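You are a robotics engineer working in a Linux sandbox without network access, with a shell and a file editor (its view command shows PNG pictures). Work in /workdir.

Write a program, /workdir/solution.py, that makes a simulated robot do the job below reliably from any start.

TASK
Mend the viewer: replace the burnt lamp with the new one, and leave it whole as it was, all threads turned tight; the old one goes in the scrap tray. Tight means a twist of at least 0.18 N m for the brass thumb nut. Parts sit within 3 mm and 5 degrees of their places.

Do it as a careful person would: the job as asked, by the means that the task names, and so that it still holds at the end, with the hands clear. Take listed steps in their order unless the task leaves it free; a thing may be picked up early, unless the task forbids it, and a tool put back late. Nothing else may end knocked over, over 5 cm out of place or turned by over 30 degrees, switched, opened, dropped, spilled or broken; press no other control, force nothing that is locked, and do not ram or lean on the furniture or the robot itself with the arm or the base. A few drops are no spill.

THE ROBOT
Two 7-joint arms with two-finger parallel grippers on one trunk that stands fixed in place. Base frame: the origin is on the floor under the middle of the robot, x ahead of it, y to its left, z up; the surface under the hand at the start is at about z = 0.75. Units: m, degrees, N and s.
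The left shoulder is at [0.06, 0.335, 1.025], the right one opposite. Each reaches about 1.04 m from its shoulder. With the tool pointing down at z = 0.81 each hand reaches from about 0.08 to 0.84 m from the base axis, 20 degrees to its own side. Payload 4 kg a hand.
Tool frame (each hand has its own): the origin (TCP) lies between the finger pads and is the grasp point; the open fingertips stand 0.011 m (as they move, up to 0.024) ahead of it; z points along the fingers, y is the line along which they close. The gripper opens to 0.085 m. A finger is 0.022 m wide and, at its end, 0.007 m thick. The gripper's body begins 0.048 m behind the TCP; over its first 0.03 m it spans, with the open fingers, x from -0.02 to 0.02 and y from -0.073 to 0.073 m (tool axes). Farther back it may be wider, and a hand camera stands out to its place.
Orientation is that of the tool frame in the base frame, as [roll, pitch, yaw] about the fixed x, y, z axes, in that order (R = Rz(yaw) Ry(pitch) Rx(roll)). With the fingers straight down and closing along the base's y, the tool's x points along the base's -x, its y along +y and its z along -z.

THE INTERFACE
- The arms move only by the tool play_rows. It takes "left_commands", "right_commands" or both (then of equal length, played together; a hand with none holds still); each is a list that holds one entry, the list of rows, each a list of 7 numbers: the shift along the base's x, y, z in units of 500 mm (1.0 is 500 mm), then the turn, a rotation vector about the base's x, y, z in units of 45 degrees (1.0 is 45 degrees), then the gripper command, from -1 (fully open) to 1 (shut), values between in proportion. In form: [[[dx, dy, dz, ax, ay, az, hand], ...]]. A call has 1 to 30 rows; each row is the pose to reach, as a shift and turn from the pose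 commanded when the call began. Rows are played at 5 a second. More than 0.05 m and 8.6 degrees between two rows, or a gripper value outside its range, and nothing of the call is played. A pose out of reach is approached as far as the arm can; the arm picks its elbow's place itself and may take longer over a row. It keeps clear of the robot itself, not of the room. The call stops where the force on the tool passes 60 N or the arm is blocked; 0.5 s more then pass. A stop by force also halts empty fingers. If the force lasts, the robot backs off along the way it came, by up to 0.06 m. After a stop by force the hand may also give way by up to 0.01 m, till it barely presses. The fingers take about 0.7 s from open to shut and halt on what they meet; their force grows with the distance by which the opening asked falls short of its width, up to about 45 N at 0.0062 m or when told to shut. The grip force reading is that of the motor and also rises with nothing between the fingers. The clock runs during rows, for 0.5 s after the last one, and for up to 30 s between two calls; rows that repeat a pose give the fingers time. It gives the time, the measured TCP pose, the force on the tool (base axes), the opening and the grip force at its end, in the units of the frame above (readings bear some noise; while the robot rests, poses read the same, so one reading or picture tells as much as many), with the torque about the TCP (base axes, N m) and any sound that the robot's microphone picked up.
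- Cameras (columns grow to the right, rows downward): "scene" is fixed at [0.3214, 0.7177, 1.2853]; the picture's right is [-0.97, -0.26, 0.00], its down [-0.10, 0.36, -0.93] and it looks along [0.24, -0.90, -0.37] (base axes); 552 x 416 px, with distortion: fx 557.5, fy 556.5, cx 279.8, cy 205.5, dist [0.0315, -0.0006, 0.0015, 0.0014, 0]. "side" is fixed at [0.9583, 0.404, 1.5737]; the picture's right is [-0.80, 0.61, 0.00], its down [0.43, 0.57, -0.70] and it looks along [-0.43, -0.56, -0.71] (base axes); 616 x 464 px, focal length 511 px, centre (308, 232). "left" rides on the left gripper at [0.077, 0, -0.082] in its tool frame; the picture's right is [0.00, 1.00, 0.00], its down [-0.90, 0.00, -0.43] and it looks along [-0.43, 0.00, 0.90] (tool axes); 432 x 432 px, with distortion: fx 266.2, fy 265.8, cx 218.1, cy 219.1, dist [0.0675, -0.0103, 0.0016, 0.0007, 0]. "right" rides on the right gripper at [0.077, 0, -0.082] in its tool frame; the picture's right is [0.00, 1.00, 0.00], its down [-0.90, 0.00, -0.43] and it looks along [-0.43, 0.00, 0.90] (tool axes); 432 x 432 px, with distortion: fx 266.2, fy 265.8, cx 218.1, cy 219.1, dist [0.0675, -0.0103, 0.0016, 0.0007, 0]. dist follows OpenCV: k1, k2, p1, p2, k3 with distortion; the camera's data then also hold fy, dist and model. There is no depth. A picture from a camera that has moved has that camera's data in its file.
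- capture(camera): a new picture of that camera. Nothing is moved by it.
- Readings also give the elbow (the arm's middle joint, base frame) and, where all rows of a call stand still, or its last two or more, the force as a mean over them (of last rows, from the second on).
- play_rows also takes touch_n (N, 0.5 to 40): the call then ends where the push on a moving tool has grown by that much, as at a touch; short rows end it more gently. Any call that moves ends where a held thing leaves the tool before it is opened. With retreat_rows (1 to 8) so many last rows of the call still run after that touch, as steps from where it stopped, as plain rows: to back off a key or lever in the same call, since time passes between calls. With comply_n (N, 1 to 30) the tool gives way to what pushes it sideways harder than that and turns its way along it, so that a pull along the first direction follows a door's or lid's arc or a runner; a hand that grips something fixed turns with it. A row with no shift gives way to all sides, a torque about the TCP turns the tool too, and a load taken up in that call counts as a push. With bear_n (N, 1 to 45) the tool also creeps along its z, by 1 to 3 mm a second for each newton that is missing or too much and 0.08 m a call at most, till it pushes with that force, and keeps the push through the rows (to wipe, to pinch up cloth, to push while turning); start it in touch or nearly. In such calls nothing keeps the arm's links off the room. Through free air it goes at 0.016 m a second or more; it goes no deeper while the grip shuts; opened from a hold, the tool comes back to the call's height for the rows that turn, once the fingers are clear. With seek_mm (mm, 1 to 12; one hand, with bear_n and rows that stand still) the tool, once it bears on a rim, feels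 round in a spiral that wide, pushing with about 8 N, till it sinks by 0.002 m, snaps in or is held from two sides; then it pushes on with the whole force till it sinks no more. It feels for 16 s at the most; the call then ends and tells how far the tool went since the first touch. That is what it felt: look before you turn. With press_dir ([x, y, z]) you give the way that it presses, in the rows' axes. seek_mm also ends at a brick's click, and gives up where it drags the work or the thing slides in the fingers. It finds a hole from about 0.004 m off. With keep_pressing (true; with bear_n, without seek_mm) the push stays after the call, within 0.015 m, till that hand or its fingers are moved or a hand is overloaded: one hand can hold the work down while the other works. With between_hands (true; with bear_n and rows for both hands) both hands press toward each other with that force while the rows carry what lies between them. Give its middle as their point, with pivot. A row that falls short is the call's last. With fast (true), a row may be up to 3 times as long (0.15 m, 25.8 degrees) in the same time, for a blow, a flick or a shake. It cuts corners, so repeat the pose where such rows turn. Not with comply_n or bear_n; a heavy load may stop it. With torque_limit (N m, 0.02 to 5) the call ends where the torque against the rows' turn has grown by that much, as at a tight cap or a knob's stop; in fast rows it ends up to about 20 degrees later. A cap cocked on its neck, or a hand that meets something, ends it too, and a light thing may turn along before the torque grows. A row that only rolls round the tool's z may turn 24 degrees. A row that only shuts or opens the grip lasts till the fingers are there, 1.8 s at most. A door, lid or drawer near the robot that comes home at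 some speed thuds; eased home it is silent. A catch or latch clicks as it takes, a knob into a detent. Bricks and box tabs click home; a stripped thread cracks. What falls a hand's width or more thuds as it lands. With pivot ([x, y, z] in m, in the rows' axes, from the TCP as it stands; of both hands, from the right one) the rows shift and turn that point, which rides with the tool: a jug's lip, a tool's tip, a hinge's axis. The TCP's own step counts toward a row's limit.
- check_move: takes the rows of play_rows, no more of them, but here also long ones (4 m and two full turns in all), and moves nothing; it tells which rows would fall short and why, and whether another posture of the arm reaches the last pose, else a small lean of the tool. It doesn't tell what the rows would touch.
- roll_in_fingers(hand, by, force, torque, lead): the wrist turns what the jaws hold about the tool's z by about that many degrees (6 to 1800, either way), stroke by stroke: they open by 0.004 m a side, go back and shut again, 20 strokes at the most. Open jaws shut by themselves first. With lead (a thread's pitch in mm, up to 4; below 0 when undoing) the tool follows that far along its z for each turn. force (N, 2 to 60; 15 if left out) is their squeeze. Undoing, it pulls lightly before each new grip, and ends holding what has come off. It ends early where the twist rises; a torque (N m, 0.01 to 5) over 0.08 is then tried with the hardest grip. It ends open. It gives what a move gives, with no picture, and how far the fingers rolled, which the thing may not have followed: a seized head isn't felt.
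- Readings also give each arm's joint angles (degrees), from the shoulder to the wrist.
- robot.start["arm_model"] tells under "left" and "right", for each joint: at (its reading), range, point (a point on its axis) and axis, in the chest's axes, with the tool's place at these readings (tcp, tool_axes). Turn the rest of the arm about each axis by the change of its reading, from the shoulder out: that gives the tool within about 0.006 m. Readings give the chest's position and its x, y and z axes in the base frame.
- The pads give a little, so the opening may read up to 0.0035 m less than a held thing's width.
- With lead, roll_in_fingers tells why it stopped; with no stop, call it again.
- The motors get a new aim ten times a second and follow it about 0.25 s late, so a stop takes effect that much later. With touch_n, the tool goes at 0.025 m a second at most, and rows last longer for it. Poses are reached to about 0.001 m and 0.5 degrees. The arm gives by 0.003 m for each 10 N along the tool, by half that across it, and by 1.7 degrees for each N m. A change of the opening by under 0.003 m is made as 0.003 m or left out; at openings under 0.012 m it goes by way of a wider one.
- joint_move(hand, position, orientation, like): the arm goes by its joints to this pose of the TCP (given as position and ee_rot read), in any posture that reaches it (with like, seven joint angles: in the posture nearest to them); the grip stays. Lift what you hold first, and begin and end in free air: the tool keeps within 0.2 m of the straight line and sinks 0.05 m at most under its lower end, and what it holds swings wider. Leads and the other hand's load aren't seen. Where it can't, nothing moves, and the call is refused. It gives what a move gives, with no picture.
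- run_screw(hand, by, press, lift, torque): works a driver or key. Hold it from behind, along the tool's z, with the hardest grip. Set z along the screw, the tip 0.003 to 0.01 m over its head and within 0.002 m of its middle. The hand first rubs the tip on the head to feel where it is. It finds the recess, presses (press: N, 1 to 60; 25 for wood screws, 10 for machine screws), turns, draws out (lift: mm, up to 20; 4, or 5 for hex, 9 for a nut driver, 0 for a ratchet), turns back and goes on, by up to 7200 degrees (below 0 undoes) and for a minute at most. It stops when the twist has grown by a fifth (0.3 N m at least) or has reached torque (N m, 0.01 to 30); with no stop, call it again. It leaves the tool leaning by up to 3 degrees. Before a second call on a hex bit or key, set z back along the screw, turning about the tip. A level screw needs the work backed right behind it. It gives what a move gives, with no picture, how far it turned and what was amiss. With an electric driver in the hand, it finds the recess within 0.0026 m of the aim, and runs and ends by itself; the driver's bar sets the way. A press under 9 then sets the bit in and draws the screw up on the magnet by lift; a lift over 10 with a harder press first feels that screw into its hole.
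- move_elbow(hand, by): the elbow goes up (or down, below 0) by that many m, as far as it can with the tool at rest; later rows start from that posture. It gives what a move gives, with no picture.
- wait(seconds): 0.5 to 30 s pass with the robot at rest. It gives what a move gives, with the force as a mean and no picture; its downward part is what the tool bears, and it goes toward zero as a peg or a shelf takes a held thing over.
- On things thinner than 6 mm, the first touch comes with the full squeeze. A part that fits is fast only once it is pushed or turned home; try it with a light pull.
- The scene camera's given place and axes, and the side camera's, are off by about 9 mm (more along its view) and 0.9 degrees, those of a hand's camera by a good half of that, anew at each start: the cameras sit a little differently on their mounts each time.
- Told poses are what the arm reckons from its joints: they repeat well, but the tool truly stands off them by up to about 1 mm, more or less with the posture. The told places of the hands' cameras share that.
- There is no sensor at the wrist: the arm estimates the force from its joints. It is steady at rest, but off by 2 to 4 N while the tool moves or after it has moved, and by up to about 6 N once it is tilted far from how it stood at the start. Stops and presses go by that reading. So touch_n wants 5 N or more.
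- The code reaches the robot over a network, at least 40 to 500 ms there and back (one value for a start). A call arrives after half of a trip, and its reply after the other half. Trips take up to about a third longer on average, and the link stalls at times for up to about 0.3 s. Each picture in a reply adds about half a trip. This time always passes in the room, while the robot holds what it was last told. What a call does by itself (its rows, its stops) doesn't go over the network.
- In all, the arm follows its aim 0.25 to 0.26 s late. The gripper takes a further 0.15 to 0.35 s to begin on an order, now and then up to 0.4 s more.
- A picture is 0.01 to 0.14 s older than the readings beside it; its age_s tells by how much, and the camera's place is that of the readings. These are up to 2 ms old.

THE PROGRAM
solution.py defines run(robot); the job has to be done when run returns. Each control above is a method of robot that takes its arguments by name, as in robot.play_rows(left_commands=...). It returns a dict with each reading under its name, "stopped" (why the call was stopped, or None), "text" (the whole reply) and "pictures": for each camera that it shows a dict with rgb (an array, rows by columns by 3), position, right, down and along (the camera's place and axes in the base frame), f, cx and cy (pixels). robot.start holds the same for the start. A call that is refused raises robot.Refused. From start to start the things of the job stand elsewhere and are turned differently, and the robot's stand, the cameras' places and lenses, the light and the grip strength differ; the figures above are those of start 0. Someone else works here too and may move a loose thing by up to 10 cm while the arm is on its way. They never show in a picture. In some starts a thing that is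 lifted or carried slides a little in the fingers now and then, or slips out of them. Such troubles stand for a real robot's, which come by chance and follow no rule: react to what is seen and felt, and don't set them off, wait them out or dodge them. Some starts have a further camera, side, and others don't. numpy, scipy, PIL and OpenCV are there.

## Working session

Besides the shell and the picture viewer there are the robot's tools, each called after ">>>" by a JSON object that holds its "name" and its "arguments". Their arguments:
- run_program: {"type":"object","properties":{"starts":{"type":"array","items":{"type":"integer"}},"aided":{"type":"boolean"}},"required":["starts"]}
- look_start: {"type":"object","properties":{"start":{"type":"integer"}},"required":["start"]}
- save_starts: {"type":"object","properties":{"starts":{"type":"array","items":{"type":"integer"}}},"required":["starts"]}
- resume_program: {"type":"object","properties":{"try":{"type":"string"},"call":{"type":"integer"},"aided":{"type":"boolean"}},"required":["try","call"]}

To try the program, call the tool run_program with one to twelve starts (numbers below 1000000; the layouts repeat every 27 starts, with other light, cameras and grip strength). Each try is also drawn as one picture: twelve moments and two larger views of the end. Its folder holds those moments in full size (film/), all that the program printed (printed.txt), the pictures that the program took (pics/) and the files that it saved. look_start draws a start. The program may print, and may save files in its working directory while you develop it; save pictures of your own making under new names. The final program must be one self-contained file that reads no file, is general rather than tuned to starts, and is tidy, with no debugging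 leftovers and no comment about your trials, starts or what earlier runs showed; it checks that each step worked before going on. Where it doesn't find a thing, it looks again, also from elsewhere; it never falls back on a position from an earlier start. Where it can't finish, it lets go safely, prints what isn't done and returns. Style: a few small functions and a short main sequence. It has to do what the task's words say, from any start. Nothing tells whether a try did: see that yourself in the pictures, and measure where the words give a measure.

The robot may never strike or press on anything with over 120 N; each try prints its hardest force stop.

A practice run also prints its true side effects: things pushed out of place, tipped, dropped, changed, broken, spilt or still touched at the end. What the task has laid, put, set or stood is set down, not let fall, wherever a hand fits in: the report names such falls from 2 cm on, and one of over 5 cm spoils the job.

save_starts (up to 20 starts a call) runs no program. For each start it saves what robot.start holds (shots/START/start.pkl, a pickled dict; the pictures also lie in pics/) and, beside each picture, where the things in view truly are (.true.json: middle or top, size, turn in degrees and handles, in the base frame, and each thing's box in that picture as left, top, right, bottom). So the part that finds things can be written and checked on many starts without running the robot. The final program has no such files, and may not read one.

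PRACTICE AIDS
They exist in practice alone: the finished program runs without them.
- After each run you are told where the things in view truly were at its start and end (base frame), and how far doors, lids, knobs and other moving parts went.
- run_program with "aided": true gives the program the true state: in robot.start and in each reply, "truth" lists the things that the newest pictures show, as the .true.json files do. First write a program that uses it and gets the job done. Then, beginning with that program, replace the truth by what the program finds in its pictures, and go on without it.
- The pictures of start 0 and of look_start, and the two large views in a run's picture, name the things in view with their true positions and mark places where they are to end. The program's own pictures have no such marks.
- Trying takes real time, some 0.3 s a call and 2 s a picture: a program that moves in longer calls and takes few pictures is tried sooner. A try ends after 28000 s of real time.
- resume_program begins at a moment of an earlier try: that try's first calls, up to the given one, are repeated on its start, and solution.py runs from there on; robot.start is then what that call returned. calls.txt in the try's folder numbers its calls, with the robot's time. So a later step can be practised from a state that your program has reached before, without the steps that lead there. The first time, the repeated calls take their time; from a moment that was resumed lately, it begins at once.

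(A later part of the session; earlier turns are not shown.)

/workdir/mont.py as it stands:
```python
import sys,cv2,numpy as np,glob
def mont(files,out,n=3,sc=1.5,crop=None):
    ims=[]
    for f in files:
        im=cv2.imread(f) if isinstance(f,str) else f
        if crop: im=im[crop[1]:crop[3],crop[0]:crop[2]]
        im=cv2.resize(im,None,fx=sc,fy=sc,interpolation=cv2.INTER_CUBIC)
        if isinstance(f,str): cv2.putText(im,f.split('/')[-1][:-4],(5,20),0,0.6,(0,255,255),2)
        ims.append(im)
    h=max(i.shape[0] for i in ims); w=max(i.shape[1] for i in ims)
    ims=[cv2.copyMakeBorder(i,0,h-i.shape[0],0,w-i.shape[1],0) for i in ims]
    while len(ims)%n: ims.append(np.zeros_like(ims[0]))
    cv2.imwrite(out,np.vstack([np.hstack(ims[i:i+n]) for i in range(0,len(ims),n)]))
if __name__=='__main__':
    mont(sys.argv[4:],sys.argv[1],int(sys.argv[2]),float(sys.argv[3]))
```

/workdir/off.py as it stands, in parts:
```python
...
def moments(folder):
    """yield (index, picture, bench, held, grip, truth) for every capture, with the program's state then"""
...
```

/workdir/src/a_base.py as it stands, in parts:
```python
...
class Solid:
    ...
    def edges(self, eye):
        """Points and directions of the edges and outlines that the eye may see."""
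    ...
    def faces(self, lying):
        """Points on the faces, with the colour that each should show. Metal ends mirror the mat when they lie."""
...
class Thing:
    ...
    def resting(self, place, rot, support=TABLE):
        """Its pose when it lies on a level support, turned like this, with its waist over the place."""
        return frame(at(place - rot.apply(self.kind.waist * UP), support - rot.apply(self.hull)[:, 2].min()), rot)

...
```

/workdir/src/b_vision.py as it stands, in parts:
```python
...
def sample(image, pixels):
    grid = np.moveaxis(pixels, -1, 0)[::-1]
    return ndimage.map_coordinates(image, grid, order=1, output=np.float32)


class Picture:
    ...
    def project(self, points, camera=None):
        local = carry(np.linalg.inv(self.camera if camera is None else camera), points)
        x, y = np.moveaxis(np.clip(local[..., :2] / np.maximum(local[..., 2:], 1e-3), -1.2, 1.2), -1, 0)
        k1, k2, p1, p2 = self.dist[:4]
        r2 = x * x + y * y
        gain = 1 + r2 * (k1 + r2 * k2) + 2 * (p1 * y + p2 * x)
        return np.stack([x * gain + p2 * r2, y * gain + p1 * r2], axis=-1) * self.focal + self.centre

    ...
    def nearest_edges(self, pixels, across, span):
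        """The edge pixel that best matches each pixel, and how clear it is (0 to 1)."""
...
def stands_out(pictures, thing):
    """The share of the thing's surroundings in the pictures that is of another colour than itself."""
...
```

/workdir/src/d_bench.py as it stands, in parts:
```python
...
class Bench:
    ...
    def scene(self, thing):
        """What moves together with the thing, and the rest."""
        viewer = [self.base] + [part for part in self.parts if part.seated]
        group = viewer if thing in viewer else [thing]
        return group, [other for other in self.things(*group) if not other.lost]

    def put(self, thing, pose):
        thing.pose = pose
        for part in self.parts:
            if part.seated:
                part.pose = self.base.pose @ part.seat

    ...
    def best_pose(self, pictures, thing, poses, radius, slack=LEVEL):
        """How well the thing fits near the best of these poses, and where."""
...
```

```bash
cd /workdir && cat src/e_plan.py src/z_dev.py; cat lg.sh ed.py
```

```text
# ---------------------------------------------------------------- planning

SLACK = 0.014    # how much wider than a part the fingers open
LEANS = (0, 10, -10, 20, -20, 30, -30, -38, 42, 52)
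FINGERTIP = fingertip(0.0) * UP


class Grip(namedtuple('Grip', 'tip rot width lean')):
    """How a part sits in the fingers: its waist and its turn in the tool frame, its width
    between them, and the hand's lean for setting it down."""

    def pose(self, part):
        return frame(self.tip, self.rot) @ frame(-part.kind.waist * UP)

    def landed(self, yaw):
        """The part's turn when the hand sets it down at this yaw."""
        return tool_turn(yaw, self.lean) * self.rot


class Imprint:
    """The edges of a part as the camera saw them when it had just been gripped."""

    def __init__(self, picture, part, grip, others):
        points, across = picture.edges([part], others)
        pixels = picture.project(points)
        found, clear = picture.nearest_edges(pixels, across, 3)
        keep = clear > 0.6
        self.part, self.grip, self.points = part, grip, carry(np.linalg.inv(part.pose), points[keep])
        self.across, self.offsets, self.down = across[keep], (found - pixels)[keep], -picture.hand.pose[2, :3]
        self.strength = np.clip(picture.contrast(found[keep], self.across), 0.03, 0.15)

    def grip_in(self, picture):
        """The grip that explains where these edges are now: the part may have sunk or tipped."""
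        tip, rot, width, lean = self.grip
        slides = np.array(list(product([0, *np.arange(0.0015, 0.015, 0.0005)], np.arange(-16, 17, 2))))
        grips = [Grip(tip + sunk * self.down, Rot.from_euler('y', -tipped, degrees=True) * rot, width, lean + tipped)
                 for sunk, tipped in slides]
        points = np.array([carry(picture.hand.pose @ grip.pose(self.part), self.points) for grip in grips])
        shown = np.minimum(1, picture.contrast(picture.project(points) + self.offsets, self.across) / self.strength)
        scores = shown.sum(axis=1) / (len(self.points) + 1) - abs(slides) @ (4, 0.012) - 0.05 * slides.any(axis=1)
        note('hold', self.part.name, len(self.points), 'zero %.2f best %.2f' % (scores[8], scores.max()), slides[np.argmax(scores)] * (1000, 1))  #D
        return grips[np.argmax(scores)]


def pad_point(width, lean, room):
    """The point of the pads that leaves their lowest corner this much room under it."""
    sin, cos = np.sin(np.radians(lean)), np.cos(np.radians(lean))
    inset = 0.011 * min(1, room / (0.011 * abs(sin) + 0.003 * cos))
    return np.array([np.sign(sin) * (inset - 0.011), 0, fingertip(width) - (room - inset * abs(sin)) / cos])


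def grip_on(part, yaw, lean, shift=0.0, depth=0.012):
    """The grip of a hand that stands so, shifted along its pads and at most this deep under the waist."""
    kind, rot = part.kind, tool_turn(yaw, lean).inv() * part.rot
    closing = rot.inv().apply((0, 1, 0))
    square = closing * (1, 1, 0) if part.round and abs(closing[2]) < 0.7 else closing * (abs(closing) == abs(closing).max())
    rot = rot * Rot.from_rotvec(np.cross(square / np.linalg.norm(square), closing))
    room = min(depth, kind.room if part.tilt() < 45 else max(0.002, part.waist()[2] - part.body()[:, 2].min() - 0.0025))
    offset = tool_turn(0, lean).inv().apply((shift, 0, 0))
    if square[2]:
        offset += rot.apply((kind.waist - part.length / 2) * UP)
        return Grip(pad_point(part.length, lean, room) + offset, rot, part.length, 0.0 if part.round else lean)
    up = rot.apply(UP)
    leans = np.degrees(np.arctan2(up[0], -up[2])) + np.array([0, 90, -90, 180, -180])
    return Grip(pad_point(kind.width, lean, room) + offset, rot, kind.width, leans[abs(leans - 7) < 49][0])


def yaws_at(point, yaws=None):
    if yaws is None:
        return heading(point - SHOULDER) + np.arange(30, 331, 15)
    return [wound(yaw, point) for yaw in yaws]


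def grip_yaws(part):
    """The hand's yaws in which the pads close squarely on the part: across it or on its ends."""
    x, y, z = part.pose[:3, :3].T
    if part.round and abs(z[2]) > 0.98:
        return yaws_at(part.waist())
    ways = [np.cross(UP, z), z] if part.round else [x, y, z] if part.name == 'bridge' else [y, z]
    return yaws_at(part.waist(), [heading(way) + side for way in ways if abs(way[2]) < 0.6 for side in (90, 270)])


def nut_lean(nut, seat):
    """The hand stands upright over a nut, unless it is too far away for that."""
    tilt = tool_pose(at(seat[:3, 3], TABLE + NUT_UP + nut.kind.waist), 0, 0, PAD)[1]
    return 0.0 if tilt < 3 else 1.75 * tilt


@cache
def hand_hull(gap):
    return hull(fingers(gap) + HOUSING)


def cheapest(ways):
    """The way of least cost, which comes first in each; None if none will do."""
    return min((way for way in ways if way[0] < np.inf), key=lambda way: way[0], default=None)


class Planner:
    """Chooses how the hand stands when it takes a part and when it sets it down."""

    def __init__(self, bench, part, arm):
        self.bench, self.part, self.arm = bench, part, arm
        self.heights = bench.heights(part)
        self.maps = [grown(self.heights, margin) for margin in (0.0025, 0.0075, 0.015)]

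    def clearance(self, height):
        """For each cell the distance to whatever stands higher than this."""
        return cv2.distanceTransform(np.uint8(self.heights < TABLE + height), cv2.DIST_L2, 3) * CELL

    def snags(self, pose):
        """How often something has just gone wrong with the hand about like this."""
        return sum(np.linalg.norm(carry(pose - snag, hand_hull(0.0)[::20]), axis=1).max() < 0.08 for snag in self.arm.snags)

    def cost(self, point, yaw, lean, grip, seated=False):
        """How awkward it is for the hand to stand so."""
        pose = tool_pose(point, yaw, lean, grip.tip)[0]
        points = carry(pose, hand_hull(grip.width + SLACK))
        tight = [headroom(points, heights) < 0.001 for heights in self.maps]
        lifted = at(point, TABLE + POST_TOP + self.part.kind.waist) if self.part.seat[0, 3] or not self.part.round else point
        tilt = tool_pose(lifted if seated else point + 0.02 * UP, yaw, lean, grip.tip)[1]
        if tight[0] or tilt > 11 or off_middle(yaw, point) > 156 or crowds_right_hand(pose):
            return np.inf
        return (3 * tight[1] + 0.7 * tight[2] + 2 * self.snags(pose) ** 2 + 0.4 * tilt ** 2 + abs(lean) / 15
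                + (off_middle(yaw, point) / 140) ** 4 + abs(yaw - self.arm.yaw) / 500)

    def taking(self, goal):
        """The cost, the yaw, the lean and the grip for taking the part to this goal; None if there is no way."""
        part, leans, shifts = self.part, LEANS, [0, 0.007, -0.007] + [0.045, -0.045] * (self.part.name == 'plate')
        if goal == SEAT and part.tilt() > 6:
            return None
        if part.name == 'nut' and (part.seated or goal == SEAT):
            leans = [nut_lean(part, self.bench.seat_of(part))]
        best = self.best_grip(goal, leans, [(0, 0.012)])
        if not part.seated and goal != SEAT and (not best or self.arm.snags[1:]):
            best = self.best_grip(goal, leans, list(product(shifts, (0.012, 0.004))))
        note('plan', part.name, goal, best and (best[:3], best[3].tip, best[3].width, best[3].lean))  #D
        return best

    def best_grip(self, goal, leans, variants):
        part, ways, best = self.part, [], None
        for yaw, lean, (shift, depth) in product(grip_yaws(part), leans, variants):
            grip = grip_on(part, yaw, lean, shift, depth)
            over = 0 if goal == TRAY else 1 - grip.landed(0).apply(UP)[2]
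            cost = self.cost(part.waist(), yaw, lean, grip, part.seated) + abs(grip.lean) / 15
            ways.append((cost + 25 * over + 2 * bool(shift) + 2 * (depth < 0.012), yaw, lean, grip))
        for cost, yaw, lean, grip in sorted(ways, key=lambda way: way[0]):
            if cost < (best[0] if best else np.inf):
                landing = self.landing(grip, goal) if goal in (SEAT, TRAY) else [0]
                best = cheapest(filter(None, [best, landing and (cost + landing[0], yaw, lean, grip)]))
        return best

    def resting(self, grip, place, yaw, support):
        """The held part's pose when it is set down there, or just above if the fingers reach lower."""
        pose = self.part.resting(place, grip.landed(yaw), support)
        depth = -tool_turn(0, grip.lean).apply(hand_hull(grip.width + SLACK) - grip.tip)[:, 2].min()
        return frame(max(0, support + 0.0015 + depth - self.part.waist(pose)[2]) * UP) @ pose

    def landing(self, grip, goal):
        """The cost, the part's pose and the hand's yaw for setting it down; None if there is no way."""
        part, seat, tray = self.part, self.bench.seat_of(self.part), self.bench.tray.place
        if goal == ASIDE:
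            return cheapest(self.parkings(grip))
        if goal == TRAY:
            ways = [(self.resting(grip, tray, yaw, TABLE + TRAY_FLOOR), yaw) for yaw in yaws_at(tray)]
        else:
            lengthwise = [heading(seat[:3, 0]) - heading(grip.landed(0).apply((1, 0, 0)))]
            ways = [(seat, yaw) for yaw in yaws_at(seat[:3, 3], None if part.round else lengthwise)]
        return cheapest((self.cost(part.waist(pose), yaw, grip.lean, grip, goal == SEAT), pose, yaw) for pose, yaw in ways)

    def parkings(self, grip):
        """Ways to set the part on the free mat. One that lies over needs room to be stood up there."""
        part, low, tall = self.part, self.clearance(0.001), self.clearance(0.065)
        spots = GRID[::6, ::6].reshape(-1, 3)
        spots = spots[(abs(apart(spots, SHOULDER) - 0.51) < 0.17) & (apart(spots, RIGHT_HAND) > 0.23) & (low[cells(spots)] > 0.03)]
        for yaw in range(0, 360, 30):
            pose = self.resting(grip, np.zeros(3), yaw, TABLE)
            under = cells(spots[:, None] + part.body(pose)[::3])
            costs = (100 * np.maximum(0, 0.055 - low[under].min(axis=1)) + 30 * np.maximum(0, 0.09 - tall[under].min(axis=1))
                     + 20 * np.maximum(0, 0.38 - spots[:, 0]) + 6 * apart(spots, self.arm.point))
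            order = [index for index in np.argsort(costs) if low[under][index].min() > 0.015]
            for index in order[:12] + order[12::15]:
                there = frame(at(spots[index], 0)) @ pose
                point = part.waist(there)
                cost = costs[index] + self.cost(point, wound(yaw, point), grip.lean, grip)
                if pose[2, 2] < 0.7:
                    cost += min(20, *(self.cost(point + 0.004 * UP, wound(heading(pose[:3, 2]) + side, point), lean, grip._replace(tip=PAD))
                                      for side, lean in ((0, 52), (180, -38))))
                yield cost, there, wound(yaw, point)

    def shoves(self):
        """Ways to push the part into the open with shut fingers: the cost, start, end, yaw and lean."""
        body, own, low = self.part.body(), tops([self.part]), self.clearance(0.001)
        beside, resting = grown(own, 0.0175), min(0, headroom(body, self.heights))
        for way in around(np.radians(np.arange(0, 360, 15))):
            line = body.mean(axis=0) + np.arange(-0.12, 0.07, 0.005)[:, None] * way
            path = line[max(0, np.argmax(beside[cells(line)] > 0) - 1):][:13]
            if min(headroom(body + far * way, self.heights) for far in (0.015, 0.03, 0.045)) < resting - 0.004:
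                continue
            for yaw, lean in product(yaws_at(path[0], heading(way) + np.arange(0, 360, 90)), (0, 25, -25)):
                poses = [tool_pose(point, yaw, lean, FINGERTIP)[0] for point in path[::3]]
                rise = 0.003 - min(headroom(carry(pose, hand_hull(0.0)), self.maps[0]) for pose in poses)
                start, end = path[[0, -1]] + rise * UP
                if own[cells(path)].max() > start[2] + 0.005 and off_middle(yaw, start) < 156:
                    cost = 2 * self.snags(tool_pose(end, yaw, lean, FINGERTIP)[0]) + abs(lean) / 25 + 20 * start[2]
                    yield cost - 100 * low[cells(body + 0.04 * way)].mean(), start, end, yaw, lean

# ---------------------------------------------------------------- development only
import pickle, traceback, time
np.set_printoptions(suppress=True,precision=4,linewidth=250)
LOG=open('log.txt','w'); DEV={'truth':None,'t':0}
def note(*a): print(*a,file=LOG,flush=True)
def note_move(s,rep,legs,options):
    extra=' | '.join(l for l in rep['text'].split('\n') if not l.startswith(('t:','left_','right_','chest','left joints','right joints','stops so far')))[:260]
    note('  m t%.1f %s y%.0f l%.1f e%.1f err %s r%s F%s gap %.4f %s %s'%(rep['t'],s.point,s.yaw,s.lean,tool_pose(s.point,s.yaw,s.lean,s.tip)[1],np.round((s.pose-s.aim)[:3,3]*1e3,1),np.round(turn_between(s.aim,s.pose),1),np.array(rep['left_force']),s.gap,options or '',extra))
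def note_fit(tag,thing,score,before):
    top=max(s.high for s in thing.solids); c=carry(thing.pose,UP*(0.003 if thing.name=='tray' else top/2)); err=''
    ts=[t for t in DEV['truth'] or [] if t['name'].endswith(thing.name.split()[-1]) and ('top' if thing.name=='tray' else 'centre') in t]
    if ts:
        t=min(ts,key=lambda t:np.linalg.norm(c-t.get('centre',t.get('top')))); err='err %s tilt %s dyaw %.1f'%(np.round((c-t.get('centre',t.get('top')))*1e3,1),t.get('tilt'),0 if thing.round else (heading(thing.pose[:3,0])-t['yaw']+90)%180-90)
    if tag=='held' and not err: return
    note('FIT',tag,thing.name,'%.2f'%score,thing.place,'tilt %.1f'%thing.tilt(),'moved',np.round((thing.place-before[:3,3])*1e3,1),err)
class Recorder:
    def __init__(s,robot):
        s.robot,s.start,s.Refused,s.calls,s.n=robot,robot.start,robot.Refused,[],0; s.keep('start',{},robot.start)
    def keep(s,name,kw,rep):
        r=dict(rep); DEV['t']=rep.get('t',DEV['t'])
        if name=='capture': DEV['truth']=rep.get('truth')
        if r.get('pictures'):
            r['pictures']={c:{**p,'rgb':cv2.imencode('.png',p['rgb'])[1].tobytes()} for c,p in r['pictures'].items()}
            if name=='capture':
                s.n+=1; note('  pic',s.n-1,'call',len(s.calls))
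                j=DEV.get('job')
                if j: r['state']=dict(mount=j.bench.mount.copy(),things=[(t.pose,t.seated,t.lost,None if t.seat is None else t.seat.copy()) for t in (j.bench.base,j.bench.tray,*j.bench.parts)],held=j.held and j.bench.parts.index(j.held),grip=j.grip and tuple(j.grip),free=np.packbits(j.bench.free))
        with open('calls.pkl','ab') as f: pickle.dump((name,kw,r),f)
        s.calls.append(name)
    def __getattr__(s,name):
        def call(**kw):
            rep=('inject' in globals() and inject(s.robot,name,kw)) or getattr(s.robot,name)(**kw); s.keep(name,kw,rep); return rep
        return call
_run=run; _init=Job.__init__
def _new(self,robot): _init(self,robot); DEV['job']=self
Job.__init__=_new
def run(robot):
    try: _run(Recorder(robot)); note('END t',DEV['t'])
    except Exception: note(traceback.format_exc()); print('CRASH')
#!/bin/bash
# lg.sh folder [from-pattern]: compact log without moves
grep -v '^  m \|^plan\|^ *\[\|^  pic' runs/$1/log.txt | cut -c1-${W:-170} | sed 's/  */ /g'
A,B,C,D,E,F=['/workdir/src/'+x for x in ('a_base.py','b_vision.py','c_arm.py','d_bench.py','e_plan.py','f_job.py')]
def sub(f,a,b,n=1):
    s=open(f).read(); assert s.count(a)>=1,(f,a)
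    if n: assert s.count(a)==n,(f,a,s.count(a))
    open(f,'w').write(s.replace(a,b))
def between(f,a,b,new):
    s=open(f).read(); i=s.index(a); j=s.index(b,i) if b else len(s)
    open(f,'w').write(s[:i]+new+s[j:])
```

```bash
cd /workdir && cat src/f_job.py
```

```text
# ---------------------------------------------------------------- the work

NUDGES = 0.001 * np.array([(0, 0, 0), (0, 0, 0), (1, 0, 0), (-1, 0, 0), (0, 1, 0), (0, -1, 0)])
TWIST = 0.24      # N m; a nut that resists this is tight
STILL = 0.0025    # one picture can't tell a smaller shift of the viewer from none


class Job:
    def __init__(self, robot):
        self.robot, self.arm, self.bench = robot, Arm(robot), Bench()
        self.held, self.grip, self.imprint = None, None, None

    def hold(self, part, grip=None):
        self.held, self.grip = part, grip
        self.arm.least_gap = grip.width - 0.008 if part else 0.0
        self.arm.steer_by(grip.tip if part else self.arm.tip)

    def travel(self, point, yaw, lean):
        """Go to the point, or as close above it as is safe, over whatever stands between."""
        arm, opening = self.arm, 0.0 if self.held else OPEN
        body = hand_hull(self.grip.width if self.held else OPEN)
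        if self.held:
            body = np.vstack([body, self.held.body(self.grip.pose(self.held))])
        heights = grown(self.bench.heights(self.held), 0.0175)
        path = [(arm.state(), arm.aim)] + arm.leg(arm.state(), 0.02 if self.held else 0.03, point=point, yaw=yaw, lean=lean, opening=opening)
        lacks = [0.022 - headroom(carry(pose, body), heights) for _, pose in path]
        levels = np.array([state['point'][2] for state, _ in path])
        safe = ndimage.maximum_filter1d(levels + lacks, 3)
        levels = np.maximum(levels, np.minimum(np.maximum.accumulate(safe), np.maximum.accumulate(safe[::-1])[::-1]))
        legs = [{**state, 'point': at(state['point'], level)} for (state, _), level in zip(path, levels)]
        if levels[0] > arm.point[2] + 0.003:
            arm.go(point=legs[0]['point'], step=0.012 if self.held else 0.025)
        arm.move(*legs[1:])

    # ------------------------------------------------------------ looking

    def picture(self):
        shot = self.robot.capture(camera='left')['pictures']['left']
        if self.held:
            self.held.pose = self.arm.pose @ self.grip.pose(self.held)
        return Picture(shot, self.arm.pose, self.arm.gap, self.bench.mount)

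    def look(self, point, yaw, lean):
        """A picture from this point; a long part in the hand is held aside so that it hides less."""
        if self.held and not self.held.round:
            point = min((point + spin(yaw).apply((0.03, y, 0)) for y in (-0.085, 0.085)), key=lambda spot: apart(spot, SHOULDER))
        self.travel(point, yaw, lean)
        return self.picture()

    def overview(self, *places):
        """Pictures from high above these places."""
        points = sorted((at(place, 1.08) for place in places), key=lambda point: point[1], reverse=bool(self.arm.point[1] > 0))
        return [self.look(point, heading(point - SHOULDER) / 2 + 180, 12.0) for point in points]

    def strip(self, x):
        return self.overview(*((x, y) for y in (0.22, 0.0, -0.22)))

    def views(self, point, distance, stands):
        """Pictures with the fingers pointing at the point, from these yaws and leans."""
        stands = sorted(stands, reverse=bool(self.arm.yaw > np.mean(stands, axis=0)[0]))
        stands = [(point - tool_turn(yaw, lean).apply(distance * UP), yaw, lean) for yaw, lean in stands]
        free = [stand for stand in stands if not crowds_right_hand(tool_pose(*stand, self.arm.tip)[0])]
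        return [self.look(*stand) for stand in free or stands]

    def confirm(self, picture, thing):
        """Fit a thing to a picture of where it should be. It counts as lost if it isn't there."""
        bench = self.bench
        group, others = bench.scene(thing)
        lead, pose, culprit = group[0], group[0].pose, group[0]
        score = refine([picture], group, others, LEVEL, spans=(4, 3, 2) if lead is bench.base else (8, 5, 3, 2))
        if score > SURE and thing.seated:
            score, culprit = agreement([picture], [thing], bench.things(thing)), thing
        note_fit('confirm', thing, score, thing.pose if thing is not lead else pose); note('shift %.1f' % (1e3 * lead.shift(pose))) if lead is bench.base and lead.shift(pose) > 0.0012 else 0  #D
        if score < SURE or lead is bench.base and lead.shift(pose) < STILL:
            bench.put(lead, pose)
        if score < SURE:
            culprit.lost, culprit.seated = True, False
            raise Failed(f'the {culprit.name} is not where it should be')

    def look_closely(self, thing):
        """Look at a guess from three sides and settle how the thing lies. Gives how well it fits."""
        bench, body = self.bench, thing.body()
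        point = body.mean(axis=0)
        middle = heading(point - SHOULDER) + 180 + 25 * np.sin(2 * len(self.arm.snags))
        pictures = self.views(point, 0.1 + thing.kind.size, [(middle - 75, -12), (middle, 12), (middle + 75, -12)])
        places = [place for place in bench.patches(pictures, thing) if apart(place, point) < 0.04 + thing.kind.size]
        score, pose = bench.guesses(pictures, thing, [at(thing.waist(), body[:, 2].min()), *places[:2]])[0]
        bench.put(thing, pose)
        if thing.seat is not None:
            score = bench.try_leaning(pictures, thing, score)
            thing.tumbled |= thing.tilt() > 15
            if thing.tumbled:
                bench.right_way_up(pictures, thing)
            score = max(score, bench.try_seat(pictures, thing, score))
        note_fit('close', thing, score, pose)  #D
        return score

    def sightings(self, thing, last, pictures):
        """Likely poses of a thing: round its last place first, then all over the bench."""
        bench = self.bench
        for x in (None, 0.54, 0.42, 0.64):
            pictures = self.strip(x) if x else pictures or self.overview(last[:3, 3])
            guesses = bench.guesses(pictures, thing, bench.patches(pictures, thing))
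            if not x and thing.seat is not None and last is not None and apart(last[:3, 3], bench.seat_of(thing)[:3, 3]) < 0.01:
                guesses.insert(0, (1, bench.seat_of(thing)))
            note('search', thing.name, x, [(round(float(score), 2), pose[:3, 3].round(3).tolist()) for score, pose in guesses])  #D
            yield from (pose for score, pose in guesses[:3] if score > 0.15)
            bench.put(thing, last)

    def search(self, thing, pictures=None):
        """Find a thing anew. A doubtful fit is taken only if no good one turns up."""
        bench, last = self.bench, thing.pose
        best, thing.lost, thing.seated = (SURE, last, False), True, False
        try:
            for pose in self.sightings(thing, last, pictures):
                bench.put(thing, pose)
                best = max(best, (self.look_closely(thing), thing.pose, thing.seated), key=lambda fit: fit[0])
                thing.seated = False
                if best[0] > GOOD:
                    break
        finally:
            bench.put(thing, last)
        score, pose, thing.seated = best
        if score == SURE:
            raise Hopeless(f'the {thing.name} is not to be found')
        end_for_end = last is not None and not thing.round and not thing.seated and pose[:3, 0] @ last[:3, 0] < 0
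        bench.put(thing, pose @ frame(rot=spin(180 * end_for_end)))
        thing.lost = False

    def survey(self):
        """Find the viewer, true up the camera on it, then find the tray, the new lamp and the free mat."""
        bench, far = self.bench, []
        for x in (0.54, 0.62, 0.46):
            far += self.strip(x)
            for score, pose in bench.guesses(far[-3:], bench.base, bench.patches(far[-3:], bench.base))[:1]:
                bench.put(bench.base, pose)
                point = bench.base.place
                yaws = np.clip(yaws_at(point, heading(pose[:3, 0]) + np.arange(45, 360, 90)), *yaws_at(point)[[0, -1]])
                close = self.views(point, 0.225, [(yaw, 0.0) for yaw in yaws])
                score = bench.calibrate(close, far)
                note_fit('calibrated', bench.base, score, pose); note(bench.mount)  #D
                if score > 0.45:
                    bench.note_free(close + far)
                    self.search(bench.tray, far)
                    self.search(bench.new_lamp, far)
                    return bench.note_free([])
                bench.mount[:] = np.eye(4)
        raise Hopeless('the viewer is not to be found')

    def check_hold(self, picture):
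        """Allow for a slide of the held part in the fingers. Gives how far it has moved since the last look."""
        part, before = self.held, self.held.pose
        self.hold(part, self.imprint.grip_in(picture))
        part.pose = self.arm.pose @ self.grip.pose(part)
        note_fit('held', part, 0, before)  #D
        return part.shift(before)

    # ------------------------------------------------------------ threads

    def swing(self, nut):
        """The yaws between which the hand can turn the nut and stay true to its axis."""
        middle, lean = heading(nut.place - SHOULDER) + 180, nut_lean(nut, nut.pose)
        half = max([30] + [half for half in range(30, 136, 5)
                           if tool_pose(nut.waist(), middle + half, lean, grip_on(nut, 0, lean).tip)[1] < 3.2])
        return middle - half, middle + half

    def regrip(self, nut, yaw):
        """Let go of the nut, wind the hand to this yaw and grip it again."""
        arm, lean = self.arm, nut_lean(nut, nut.pose)
        grip = grip_on(nut, yaw, lean)
        self.hold(None)
        arm.go(opening=grip.width + SLACK)
        arm.steer_by(grip.tip)
        arm.move({'point': nut.waist() + (0.015 if lean else 0.003) * UP, 'lean': lean},
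                 {'yaw': yaw, 'turn': 8 if lean else 23}, {}, {'point': nut.waist(), 'step': 0.008})
        self.close_on(nut, grip)

    def turn(self, nut, yaw, pace, **options):
        """Turn the held nut to this yaw, following its thread. False if the turn was stopped."""
        arm, start = self.arm, self.arm.yaw

        def height(end):
            return np.clip(nut.seat[2, 3] + (end - start) / 360 * PITCH, NUT_DOWN, NUT_UP)

        point = arm.point + (height(yaw) - nut.seat[2, 3]) * UP
        done = arm.play([{'point': point, 'yaw': yaw, 'turn': min(pace, 6) if arm.lean else pace}], **options)
        nut.seat[2, 3] = height(arm.yaw)
        self.bench.put(self.bench.base, self.bench.base.pose)
        return done

    def pulls_free(self):
        start, height = self.arm.point, self.arm.height()
        for lift, least in ((0.004, 0.0008), (0.009, 0.006)):
            self.arm.go(point=start + lift * UP)
            if self.arm.height() < height + least:
                self.arm.go(point=start)
                return False
        return True

    def unscrew(self, nut):
        low, high = self.swing(nut)
        for _ in range(int(3600 / (high - low))):
            self.turn(nut, high, 23)
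            if nut.seat[2, 3] > NUT_UP - 0.0008 and self.pulls_free():
                nut.seat[2, 3] = NUT_UP
                return
            self.regrip(nut, low)
        raise Failed('the nut does not come off')

    def run_down(self, nut):
        """Turn the nut down as far as it came up and no farther, or it would pull the bridge askew."""
        low, high = self.swing(nut)
        for stroke in range(int(3600 / (high - low))):
            self.turn(nut, max(low, self.arm.yaw - (nut.seat[2, 3] - NUT_DOWN) / PITCH * 360), 23 if stroke else 8)
            if nut.seat[2, 3] < NUT_DOWN + 0.0001:
                return
            self.regrip(nut, high)
        raise Failed('the nut does not run down')

    def tighten(self, nut):
        """Turn slowly till the nut has resisted three times running, then give it a last nip."""
        (low, high), resisted = self.swing(nut), 0
        for _ in range(int(1500 / (high - low)) + 7):
            self.regrip(nut, high)
            resisted = 0 if self.turn(nut, low, 6, torque_limit=TWIST) else resisted + 1
            note('tighten', resisted, round(high - self.arm.yaw))  #D
            if resisted >= 3 and self.arm.yaw > high - 30:
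                self.regrip(nut, high)
                note('twist before', self.robot.wait(seconds=1)['left_ft_torque'])  #D
                self.turn(nut, high - 60, 6)
                note('twist after', self.robot.wait(seconds=1)['left_ft_torque'])  #D
                nut.tight = True
                return
        raise Failed('the nut does not tighten')

    # ------------------------------------------------------------ handling

    def close_on(self, part, grip):
        self.arm.go(opening=0.0)
        if abs(self.arm.gap - grip.width + 0.0005) > (0.004 if part.tilt() < 6 else 0.006):
            part.lost, part.seated = True, False
            raise Failed(f'the fingers missed the {part.name}')
        self.hold(part, grip)

    def taking(self, part, goal):
        way = Planner(self.bench, part, self.arm).taking(goal)
        if not way:
            raise Failed(f'there is no room to take the {part.name}')
        self.arm.steer_by(way[3].tip)
        return way[1:]

    def grasp(self, part, goal):
        arm, (yaw, lean, _) = self.arm, self.taking(part, goal)
        self.confirm(self.look(part.waist() + 0.06 * UP, yaw, lean), part)
        yaw, lean, grip = self.taking(part, goal)
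        if abs(yaw - arm.yaw) > 10 or abs(lean - arm.lean) > 5:
            self.travel(part.waist() + 0.06 * UP, yaw, lean)
        arm.go(point=at(part.waist(), arm.point[2]), yaw=yaw, lean=lean, opening=grip.width + SLACK)
        if not arm.lower(part.waist()):
            part.lost = not part.seated
            raise Failed(f'the fingers met something on the way to the {part.name}')
        self.close_on(part, grip)

    def shove(self, part):
        """Push a part that can't be gripped where it lies toward the open mat."""
        arm, way = self.arm, not part.seated and cheapest(Planner(self.bench, part, self.arm).shoves())
        part.lost, part.seated = True, False
        note('shove', part.name, way)  #D
        if not way:
            raise Failed(f'there is no room to take the {part.name}')
        _, start, end, yaw, lean = way
        arm.steer_by(FINGERTIP)
        self.travel(start, yaw, lean)
        arm.go(opening=0.0)
        if arm.lower(start):
            arm.play([{'point': end, 'step': 0.005}], touch_n=8)
        arm.snags.append(arm.target)
        arm.go(point=arm.point + 0.2 * (start - arm.point))
        arm.go(point=at(arm.point, part.body()[:, 2].max() + 0.03))

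    def lift_off(self, part):
        if part.name == 'nut' and part.seated:
            self.unscrew(part)
        part.seated = False
        self.imprint = Imprint(self.picture(), part, self.grip, self.bench.scene(part)[1])

    def descend(self, point, within=0.002):
        """Bring the held part's waist over this point and down to it, with the part level."""
        arm = self.arm
        arm.go(point=at(point, max(point[2], arm.point[2])), lean=self.grip.lean)
        if arm.point[2] > point[2] + 0.001 and not arm.lower(point, within=within):
            raise Failed(f'the {self.held.name} met something on its way down')

    def slips_in(self, part, point):
        """Lower the held part till its waist is at this point. True if it went all the way."""
        arm = self.arm
        if part.name == 'nut':
            arm.lower(point - 0.002 * UP, 0.0015)
            return arm.height() < point[2] + 0.003
        if not arm.lower(point + (part.mouth() - 0.005) * UP, 0.0015, 7) or self.check_hold(self.picture()) > 0.003:
            return False
        arm.lower(point)
        self.check_hold(self.picture())
        return part.waist()[2] < point[2] + 0.003 and part.tilt() < 6

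    def insert(self, part):
        """Put the held part onto its post or ring, feeling for the way in."""
        bench, arm, point = self.bench, self.arm, part.waist(self.bench.seat_of(part))
        self.descend(point + (part.mouth() + 0.01) * UP)
        for nudge in NUDGES:
            self.check_hold(self.picture())
            self.descend(point + nudge + (part.mouth() + 0.004) * UP)
            if self.slips_in(part, point + nudge):
                part.seated = True
                return bench.put(bench.base, bench.base.pose)
            note('nudge', part.name)  #D
            arm.go(point=at(arm.point, point[2] + part.mouth() + 0.01), step=0.01)
        bench.base.lost = True
        raise Failed(f'the {part.name} does not go into its place')

    def set_down(self, part, pose, support):
        arm, place = self.arm, part.waist(pose)
        self.check_hold(self.picture())
        self.descend(part.waist(Planner(self.bench, part, arm).resting(self.grip, place, arm.yaw, support)), within=0.012)
        part.pose = arm.pose @ self.grip.pose(part)
        part.pose = part.resting(part.waist(), squared(part.rot), support)

    def landing(self, part, goal):
        way = Planner(self.bench, part, self.arm).landing(self.grip, goal)
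        if not way:
            raise Failed(f'there is no room to set down the {part.name}')
        return way[1:]

    def place(self, goal):
        part, bench = self.held, self.bench
        if goal != ASIDE:
            pose, yaw = self.landing(part, goal)
            picture = self.look(part.waist(pose) + (part.mouth() + 0.03) * UP, yaw, self.grip.lean)
            self.check_hold(picture)
            self.confirm(picture, bench.base if goal == SEAT else bench.tray)
        pose, yaw = self.landing(part, goal)
        self.travel(part.waist(pose), yaw, self.grip.lean)
        if goal == SEAT:
            self.insert(part)
            if part.name == 'nut':
                self.run_down(part)
        else:
            self.set_down(part, pose, TABLE + TRAY_FLOOR * (goal == TRAY))

    def release(self, part):
        self.let_go()
        self.confirm(self.look(part.waist() + 0.06 * UP, self.arm.yaw, self.arm.lean), part)

    def let_go(self):
        self.hold(None)
        self.arm.go(opening=min(OPEN, max(self.arm.gap + SLACK, self.arm.opening)))

    def sort_out(self):
        """After a mishap: find what is lost, and set aside what is still in the hand."""
        part = self.held
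        if part and (part.seated or self.arm.gap < self.arm.least_gap):
            part.pose = self.arm.pose @ self.grip.pose(part)
            part.lost, part.seated, part.tumbled = True, False, True
            self.hold(None)
        if not self.held and not self.arm.opening:
            self.let_go()
        if not self.held and self.arm.cramped:
            self.arm.go_home()
        for thing in self.bench.things():
            if thing.lost:
                self.search(thing)
        if self.held:
            self.place(ASIDE)
            self.release(part)

    def advance(self, part, goal):
        """Take a part one stage toward its goal. One that lies over is first stood up on the mat."""
        if goal == TIGHT and not self.bench.has_arrived(part, SEAT):
            goal = SEAT
        planner, lay_over = Planner(self.bench, part, self.arm), part.tilt() > 45
        goal = next((goal for goal in (goal, ASIDE) if planner.taking(goal)), None)
        note('==', part.name, goal)  #D
        if not goal:
            return self.shove(part)
        self.grasp(part, goal)
        if goal == TIGHT:
            self.tighten(part)
        else:
            self.lift_off(part)
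            self.place(goal)
        self.release(part)
        part.lost = lay_over and goal == ASIDE

    def bring(self, part, goal):
        """Bring a part to its goal, starting over when something slips, jams or has been moved."""
        self.arm.snags.clear()
        for _ in range(20):
            try:
                self.sort_out()
                if self.bench.has_arrived(part, goal):
                    return
                self.advance(part, goal)
            except Failed as mishap:
                print(f'Starting over: {mishap}.')
                note('!! mishap', mishap)  #D
                self.arm.snags.append(self.arm.target)
        raise Hopeless(f'the {part.name} could not be set {goal}')

    def withdraw(self):
        """Set down what the hand still holds and take the hand up and away."""
        for step in (lambda: self.held and not self.held.seated and self.place(ASIDE), self.let_go,
                     lambda: self.travel(at(self.arm.point, max(1.06, self.arm.point[2])), self.arm.yaw, 0.0)):
            try:
                step()
            except (Failed, self.robot.Refused) as mishap:
                print(f'While withdrawing: {mishap}.')


def run(robot):
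    job = Job(robot)
    bench = job.bench
    stack = [bench.diffuser, bench.plate, *bench.sleeves, bench.bridge, *bench.nuts]
    steps = ([(part, ASIDE) for part in reversed(stack)] + [(bench.burnt_lamp, TRAY)]
             + [(part, SEAT) for part in [bench.new_lamp, *stack]] + [(nut, TIGHT) for nut in reversed(bench.nuts)])
    try:
        park_right_arm(robot)
        job.survey()
        while steps:
            job.bring(*steps[0])
            del steps[0]
    except (Failed, Hopeless, robot.Refused) as why:
        note(traceback.format_exc())  #D
        print(f'Stopped, because {why}. Not done:', ', '.join(f'{part.name} {goal}' for part, goal in steps))
    job.withdraw()
```

```bash
cd /workdir && cat t18.py off.py t19.py t13.py; ls runs | tail -30
```

```text
from off import *
import sys,time
def shows(run):
    ms=list(moments('runs/'+run))
    for l in open(f'runs/{run}/log.txt'):
        if l.startswith('SHOW'):
            w=l.split(); idx,k=int(w[-2]),int(w[-1])
            if k+3>=len(ms): continue
            got=[ms[k+i][2]() for i in range(4)]; b=got[0][1]
            ps=[g[0] for g in got]
            for p in ps: p.mount=b.mount
            part=b.parts[idx]
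            if np.linalg.norm(ps[3].project(part.waist()[None])[0]-216)>90: continue
            yield k,b,part,ps
if __name__=='__main__':
  for run in sys.argv[2:]:
    for k,b,part,ps in shows(run):
        if sys.argv[1]!='all' and part.name not in sys.argv[1].split(','): continue
        t0=time.time(); true_pose=part.pose.copy(); w=part.waist(); tt=part.tilt()
        s0=refine(ps[1:],*b.scene(part),LEVEL,spans=(6,4,2)); true_pose=part.pose.copy()
        part.lost=True
        g=b.guesses(ps[:1],part,b.patches(ps[:1],part)); b.put(part,g[0][1]); e0=apart(part.waist(),w)
        places=[pl for pl in b.patches(ps[1:],part) if apart(pl,w)<0.04+part.kind.size]
        sc,pose=b.guesses(ps[1:],part,[at(w,TABLE),*places[:2]])[0]; b.put(part,pose); sc2=b.try_leaning(ps[1:],part,sc)
        if hasattr(b,'right_way_up'): b.right_way_up(ps[1:],part)
        print(run[-8:],k,part.name,'tilt %.0f'%tt,'true %.2f'%s0,'| far %.2f err %.0f'%(g[0][0],e0*1e3),'| close %.2f %.2f tilt %.0f dot %.2f err %.1f'%(sc,sc2,part.tilt(),part.pose[:3,2]@true_pose[:3,2],1e3*np.linalg.norm(part.body().mean(0)-part.body(true_pose).mean(0))),'pat %.3f %.3f'%(pattern(ps[1:],part,1)+.05,pattern(ps[1:],part,-1)+.05),flush=True)
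"""offline helpers"""
import json,cv2,numpy as np,glob,os,re
from mont import mont
G={'note':lambda *a:None,'note_move':lambda *a:None}
def loadsrc(names=None):
    src=''.join(open(f).read() for f in sorted(glob.glob('/workdir/src/[a-y]_*.py')))
    exec(compile(src,'src','exec'),G); return G
loadsrc(); globals().update(G)
np.set_printoptions(suppress=True,precision=4,linewidth=200)
NOM=None
def shot(path):
    d=json.load(open(path[:-4]+'.json')); d['rgb']=cv2.imread(path)[...,::-1].copy(); return d
def tool_of(d):
    cam=frame(d['position'],Rot.from_matrix(np.column_stack([d['right'],d['down'],d['along']])))
    a=np.arctan2(0.077,0.16); m=np.column_stack([[0,1,0],[-np.cos(a),0,-np.sin(a)],[-np.sin(a),0,np.cos(a)]])
    return cam@np.linalg.inv(frame([0.077,0,-0.082],Rot.from_matrix(m)))
def pic(path,gap,mount):
    d=shot(path); p=Picture(d,tool_of(d),gap,mount); p.rgb=d['rgb']; return p
def draw(p,group,others=(),sc=2,crop=None,hand=False):
    im=cv2.resize(p.rgb[...,::-1],None,fx=sc,fy=sc,interpolation=cv2.INTER_CUBIC)
    im=(255*(im/255.)**0.75).astype(np.uint8)
    pts,_=p.edges(list(group),list(others)); px=(p.project(pts)+0.5)*sc-0.5
    for q in px: cv2.circle(im,tuple(int(v*16) for v in q),16,(0,0,255),-1,cv2.LINE_AA,4)
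    if hand:
        for s in p.hand.solids:
            for q in (p.project(carry(p.hand.pose,s.edges(np.array([1,0,0.]))[0]))+0.5)*sc: cv2.circle(im,tuple(int(v) for v in q),1,(255,0,255),-1)
    if crop:
        c=px.mean(0).astype(int) if len(px) else np.array(im.shape[:2])//2; im=cv2.getRectSubPix(im,(crop,crop),tuple(map(float,c)))
    return im
def viewer(x,y,yaw,names=('diffuser','plate','sleeve','bridge','nut')):
    b=Thing('base',pose=frame([x,y,TABLE],spin(yaw))); g=[b]
    for n,s in [('burnt lamp',(0,0,.022)),('diffuser',(0,0,.022)),('plate',(0,0,.058)),('sleeve',(.07,0,.07)),('sleeve',(-.07,0,.07)),('bridge',(0,0,.12)),('nut',(.07,0,.132)),('nut',(-.07,0,.132))]:
        if n in names: t=Thing(n,s); t.pose=b.pose@t.seat; g.append(t)
    return g

import pickle
def calls(folder):
    out=[]
    with open(folder+'/calls.pkl','rb') as f:
        while True:
            try: out.append(pickle.load(f))
            except EOFError: break
    return out
def decode(p):
    p=dict(p); p['rgb']=cv2.imdecode(np.frombuffer(p['rgb'],np.uint8),1); return p
def pose_of(r): return frame(r['left_position'], Rot.from_euler('xyz', r['left_ee_rot'], degrees=True))
def pictures_of(folder,mount,which=None):
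    cs=calls(folder); last=cs[0][2]; out=[]; k=0
    for n,kw,r in cs:
        if 'left_position' in r: last=r
        if n=='capture':
            if which is None or k in which:
                s=decode(r['pictures']['left']); p=Picture(s,pose_of(last),last['left_finger_gap'],mount); p.rgb=s['rgb']; p.truth=r.get('truth'); out.append(p)
            k+=1
    return out
def true(truth,name): return [t for t in truth if t['name'].endswith(name)]

def moments(folder):
    """yield (index, picture, bench, held, grip, truth) for every capture, with the program's state then"""
    cs=calls(folder); last=cs[0][2]; k=-1
    for n,kw,r in cs:
        if 'left_position' in r: last=r
        if n!='capture': continue
        k+=1; st=r['state']
        def make(r=r,last=last,st=st):
            b=Bench(); b.mount[:]=st['mount']; b.free=np.unpackbits(st['free']).reshape(CELLS).astype(bool)
            for t,(pose,seated,lost,seat) in zip((b.base,b.tray,*b.parts),st['things']): t.pose,t.seated,t.lost,t.seat=pose,seated,lost,seat
            s=decode(r['pictures']['left']); p=Picture(s,pose_of(last),last['left_finger_gap'],b.mount); p.rgb=s['rgb']; p.truth=r.get('truth'); p.tool=pose_of(last); p.gap=last['left_finger_gap']
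            held=None if st['held'] is None else b.parts[st['held']]; grip=st['grip'] and Grip(*st['grip'])
            if held: held.pose=p.tool@grip.pose(held)
            return p,b,held,grip
        yield k,st,make
from off import *
import sys
ims=[]
for spec in sys.argv[1:]:
    run,name,ks=spec.split(':'); ms=list(moments('runs/'+run))
    for k in ks.split(','):
        p,b,held,grip=ms[int(k)][2](); im=p.rgb[...,::-1]; im=(255*(im/255.)**0.8).astype(np.uint8)
        ts=[t for t in p.truth or [] if t['name'].endswith(name) and 'centre' in t]
        px=[p.project(np.array([t['centre']]))[0] for t in ts]; c=min(px,key=lambda q:np.linalg.norm(q-216)) if px else (216,216)
        w=120 if name=='diffuser' else 70
        ims.append(cv2.resize(cv2.getRectSubPix(im,(w,w),tuple(map(float,c))),(200,200),interpolation=cv2.INTER_CUBIC))
mont(ims,'v/a.png',min(6,len(ims)),1)
from off import *
import sys
run=sys.argv[1]; ks=[int(a) for a in sys.argv[3:]]; ims=[]
ms=list(moments('runs/'+run))
for k in ks:
    p,b,held,grip=ms[k][2]()
    th=[t for t in b.things() if t.name==sys.argv[2]]
    ims.append(draw(p,th,b.things(*th),1.3)); print(k,[(t['centre'],t['tilt'],t['yaw']) for t in true(p.truth or [],sys.argv[2].split()[-1]) if 'centre' in t])
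mont(ims,'v/a.png',min(3,len(ims)),1.0)
012_start53
013_start27
013_start31
013_start53
014_start54
014_start55
014_start56
014_start57
014_start59
014_start60
014_start61
014_start62
014_start63
014_start64
014_start65
014_start85
015_start66
015_start67
015_start68
015_start69
015_start70
015_start71
015_start72
015_start73
016_start12
016_start3
017_start101
017_start12
017_start127
017_start3
```

```bash
cd /workdir && grep -n 'INJECT\|!! \|search\|FIT close\|^  pic\|==' runs/015_start70/log.txt | cut -c1-200 | awk '/INJECT/{f=1} f' | head -70
```

```text
144:INJECT nut [0.5898, 0.0817, 0.8597] 0.0
146:!! mishap the part slipped out of the fingers
149:  pic 17 call 125
150:search nut None [(0.84, [0.49, 0.156, 0.75]), (0.29, [0.576, 0.425, 0.765])]
152:  pic 18 call 127
154:  pic 19 call 129
155:FIT close nut 0.79 [0.4887 0.1566 0.765 ] tilt 180.0 moved [0. 0. 0.] err [0.7 0.6 0.5] tilt 180 dyaw 0.0
156:== nut aside
158:!! mishap there is no room to take the nut
160:  pic 20 call 131
161:search nut None [(0.9, [0.49, 0.156, 0.75]), (0.34, [0.579, 0.433, 0.765]), (0.32, [0.579, 0.442, 0.765]), (0.28, [0.634, 0.415, 0.765]), (0.28, [0.636, 0.44, 0.765])]
163:  pic 21 call 133
165:  pic 22 call 135
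166:FIT close nut 0.81 [0.4887 0.1562 0.75  ] tilt 0.0 moved [0. 0. 0.] err [0.7 0.2 0.5] tilt 180 dyaw 0.0
167:== nut aside
170:  pic 23 call 137
176:  pic 24 call 141
179:  pic 25 call 144
187:  pic 26 call 150
189:== bridge aside
192:  pic 27 call 152
198:  pic 28 call 156
200:INJECT bridge [0.4342, -0.008, 0.8767] 0.0
202:!! mishap the part slipped out of the fingers
205:  pic 29 call 161
206:search bridge None [(0.82, [0.447, 0.002, 0.75]), (0.12, [0.334, 0.265, 0.75]), (0.09, [0.198, -0.051, 0.75]), (0.09, [0.196, 0.193, 0.75]), (0.09, [0.196, 0.119, 0.75]), (0.07, [0.189, 0.338, 0.7
208:  pic 30 call 163
210:  pic 31 call 165
211:FIT close bridge 0.72 [0.4458 0.0023 0.75  ] tilt 0.0 moved [0. 0. 0.] 
212:== bridge aside
215:  pic 32 call 167
221:  pic 33 call 171
224:  pic 34 call 174
230:  pic 35 call 179
232:== sleeve aside
235:  pic 36 call 181
241:  pic 37 call 185
244:  pic 38 call 188
250:  pic 39 call 193
252:== sleeve aside
255:  pic 40 call 195
261:  pic 41 call 199
263:INJECT sleeve [0.4999, -0.0659, 0.8826] 0.0
265:!! mishap the part slipped out of the fingers
269:  pic 42 call 205
270:search sleeve None [(0.64, [0.512, -0.042, 0.76]), (0.32, [0.383, 0.206, 0.76]), (0.2, [0.362, 0.226, 0.76]), (0.14, [0.191, 0.282, 0.76]), (0.13, [0.198, -0.145, 0.76]), (0.02, [0.473, 0.011, 0.7
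272:  pic 43 call 207
274:  pic 44 call 209
275:FIT close sleeve 0.55 [ 0.5117 -0.0413  0.76  ] tilt 90.0 moved [0. 0. 0.] 
276:== sleeve aside
279:  pic 45 call 211
285:  pic 46 call 215
288:  pic 47 call 218
295:  pic 48 call 224
297:== plate aside
301:  pic 49 call 227
307:  pic 50 call 231
310:  pic 51 call 234
317:  pic 52 call 240
319:== diffuser aside
322:  pic 53 call 242
328:  pic 54 call 246
331:  pic 55 call 249
338:  pic 56 call 255
340:== burnt lamp into the tray
343:  pic 57 call 257
349:  pic 58 call 261
351:INJECT burnt lamp [0.5728, -0.0115, 0.9468] 0.0
353:!! mishap the part slipped out of the fingers
356:  pic 59 call 266
```

```bash
cd /workdir && python3 t19.py 015_start70:nut:17,18,19,21,22,23,26 && cat > t21.py <<'EOF'
from off import *
import sys
ms=list(moments('runs/015_start70'))
for ks in ((18,19),(21,22)):
    got=[ms[k][2]() for k in ks]; b=got[0][1]; ps=[g[0] for g in got]
    for p in ps: p.mount=b.mount
    part=[n for n in b.nuts if n.lost][0]
    for tip in (0,180):
        pose=part.resting(np.array([0.4885,0.1563,0]),Rot.from_euler('x',tip,degrees=True))
        sc,pose=b.best_pose(ps,part,[pose],0.006); b.put(part,pose)
        g,o=b.scene(part)
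        es=[];cs=[]
        for p in ps:
            pts,ac=p.edges(g,o); px=p.project(pts); f,c=p.nearest_edges(px,ac,1.5); es.append((c*np.exp(-0.5*np.sum((f-px)**2,1)/1.5**2)))
            cs.append({k:(len(v),round(float(sample(p.masks[k],p.project(v)).mean()),2)) for k,v in p.faces(g,o).items()})
        print(ks,tip,round(sc,2),part.place,[(len(e),round(float(e.mean()),2)) for e in es],cs,stands_out(ps,part))
EOF
python3 t21.py
```

```text
(18, 19) 0 0.72 [0.4889 0.1567 0.75  ] [(74, 0.82), (73, 0.78)] [{'brass': (30, 0.92), 'other': (17, 1.0)}, {'brass': (30, 0.85), 'other': (16, 1.0)}] 1.0
(18, 19) 180 0.78 [0.4887 0.1566 0.765 ] [(122, 0.83), (122, 0.81)] [{'brass': (26, 1.0), 'other': (17, 1.0)}, {'brass': (25, 1.0), 'other': (16, 0.88)}] 1.0
(21, 22) 0 0.8 [0.4887 0.1562 0.75  ] [(74, 0.86), (74, 0.85)] [{'brass': (30, 0.99), 'other': (17, 1.0)}, {'brass': (30, 0.92), 'other': (17, 0.99)}] 1.0
(21, 22) 180 0.79 [0.4886 0.1564 0.765 ] [(122, 0.82), (123, 0.84)] [{'brass': (26, 1.0), 'other': (17, 0.98)}, {'brass': (26, 1.0), 'other': (17, 0.89)}] 1.0
```

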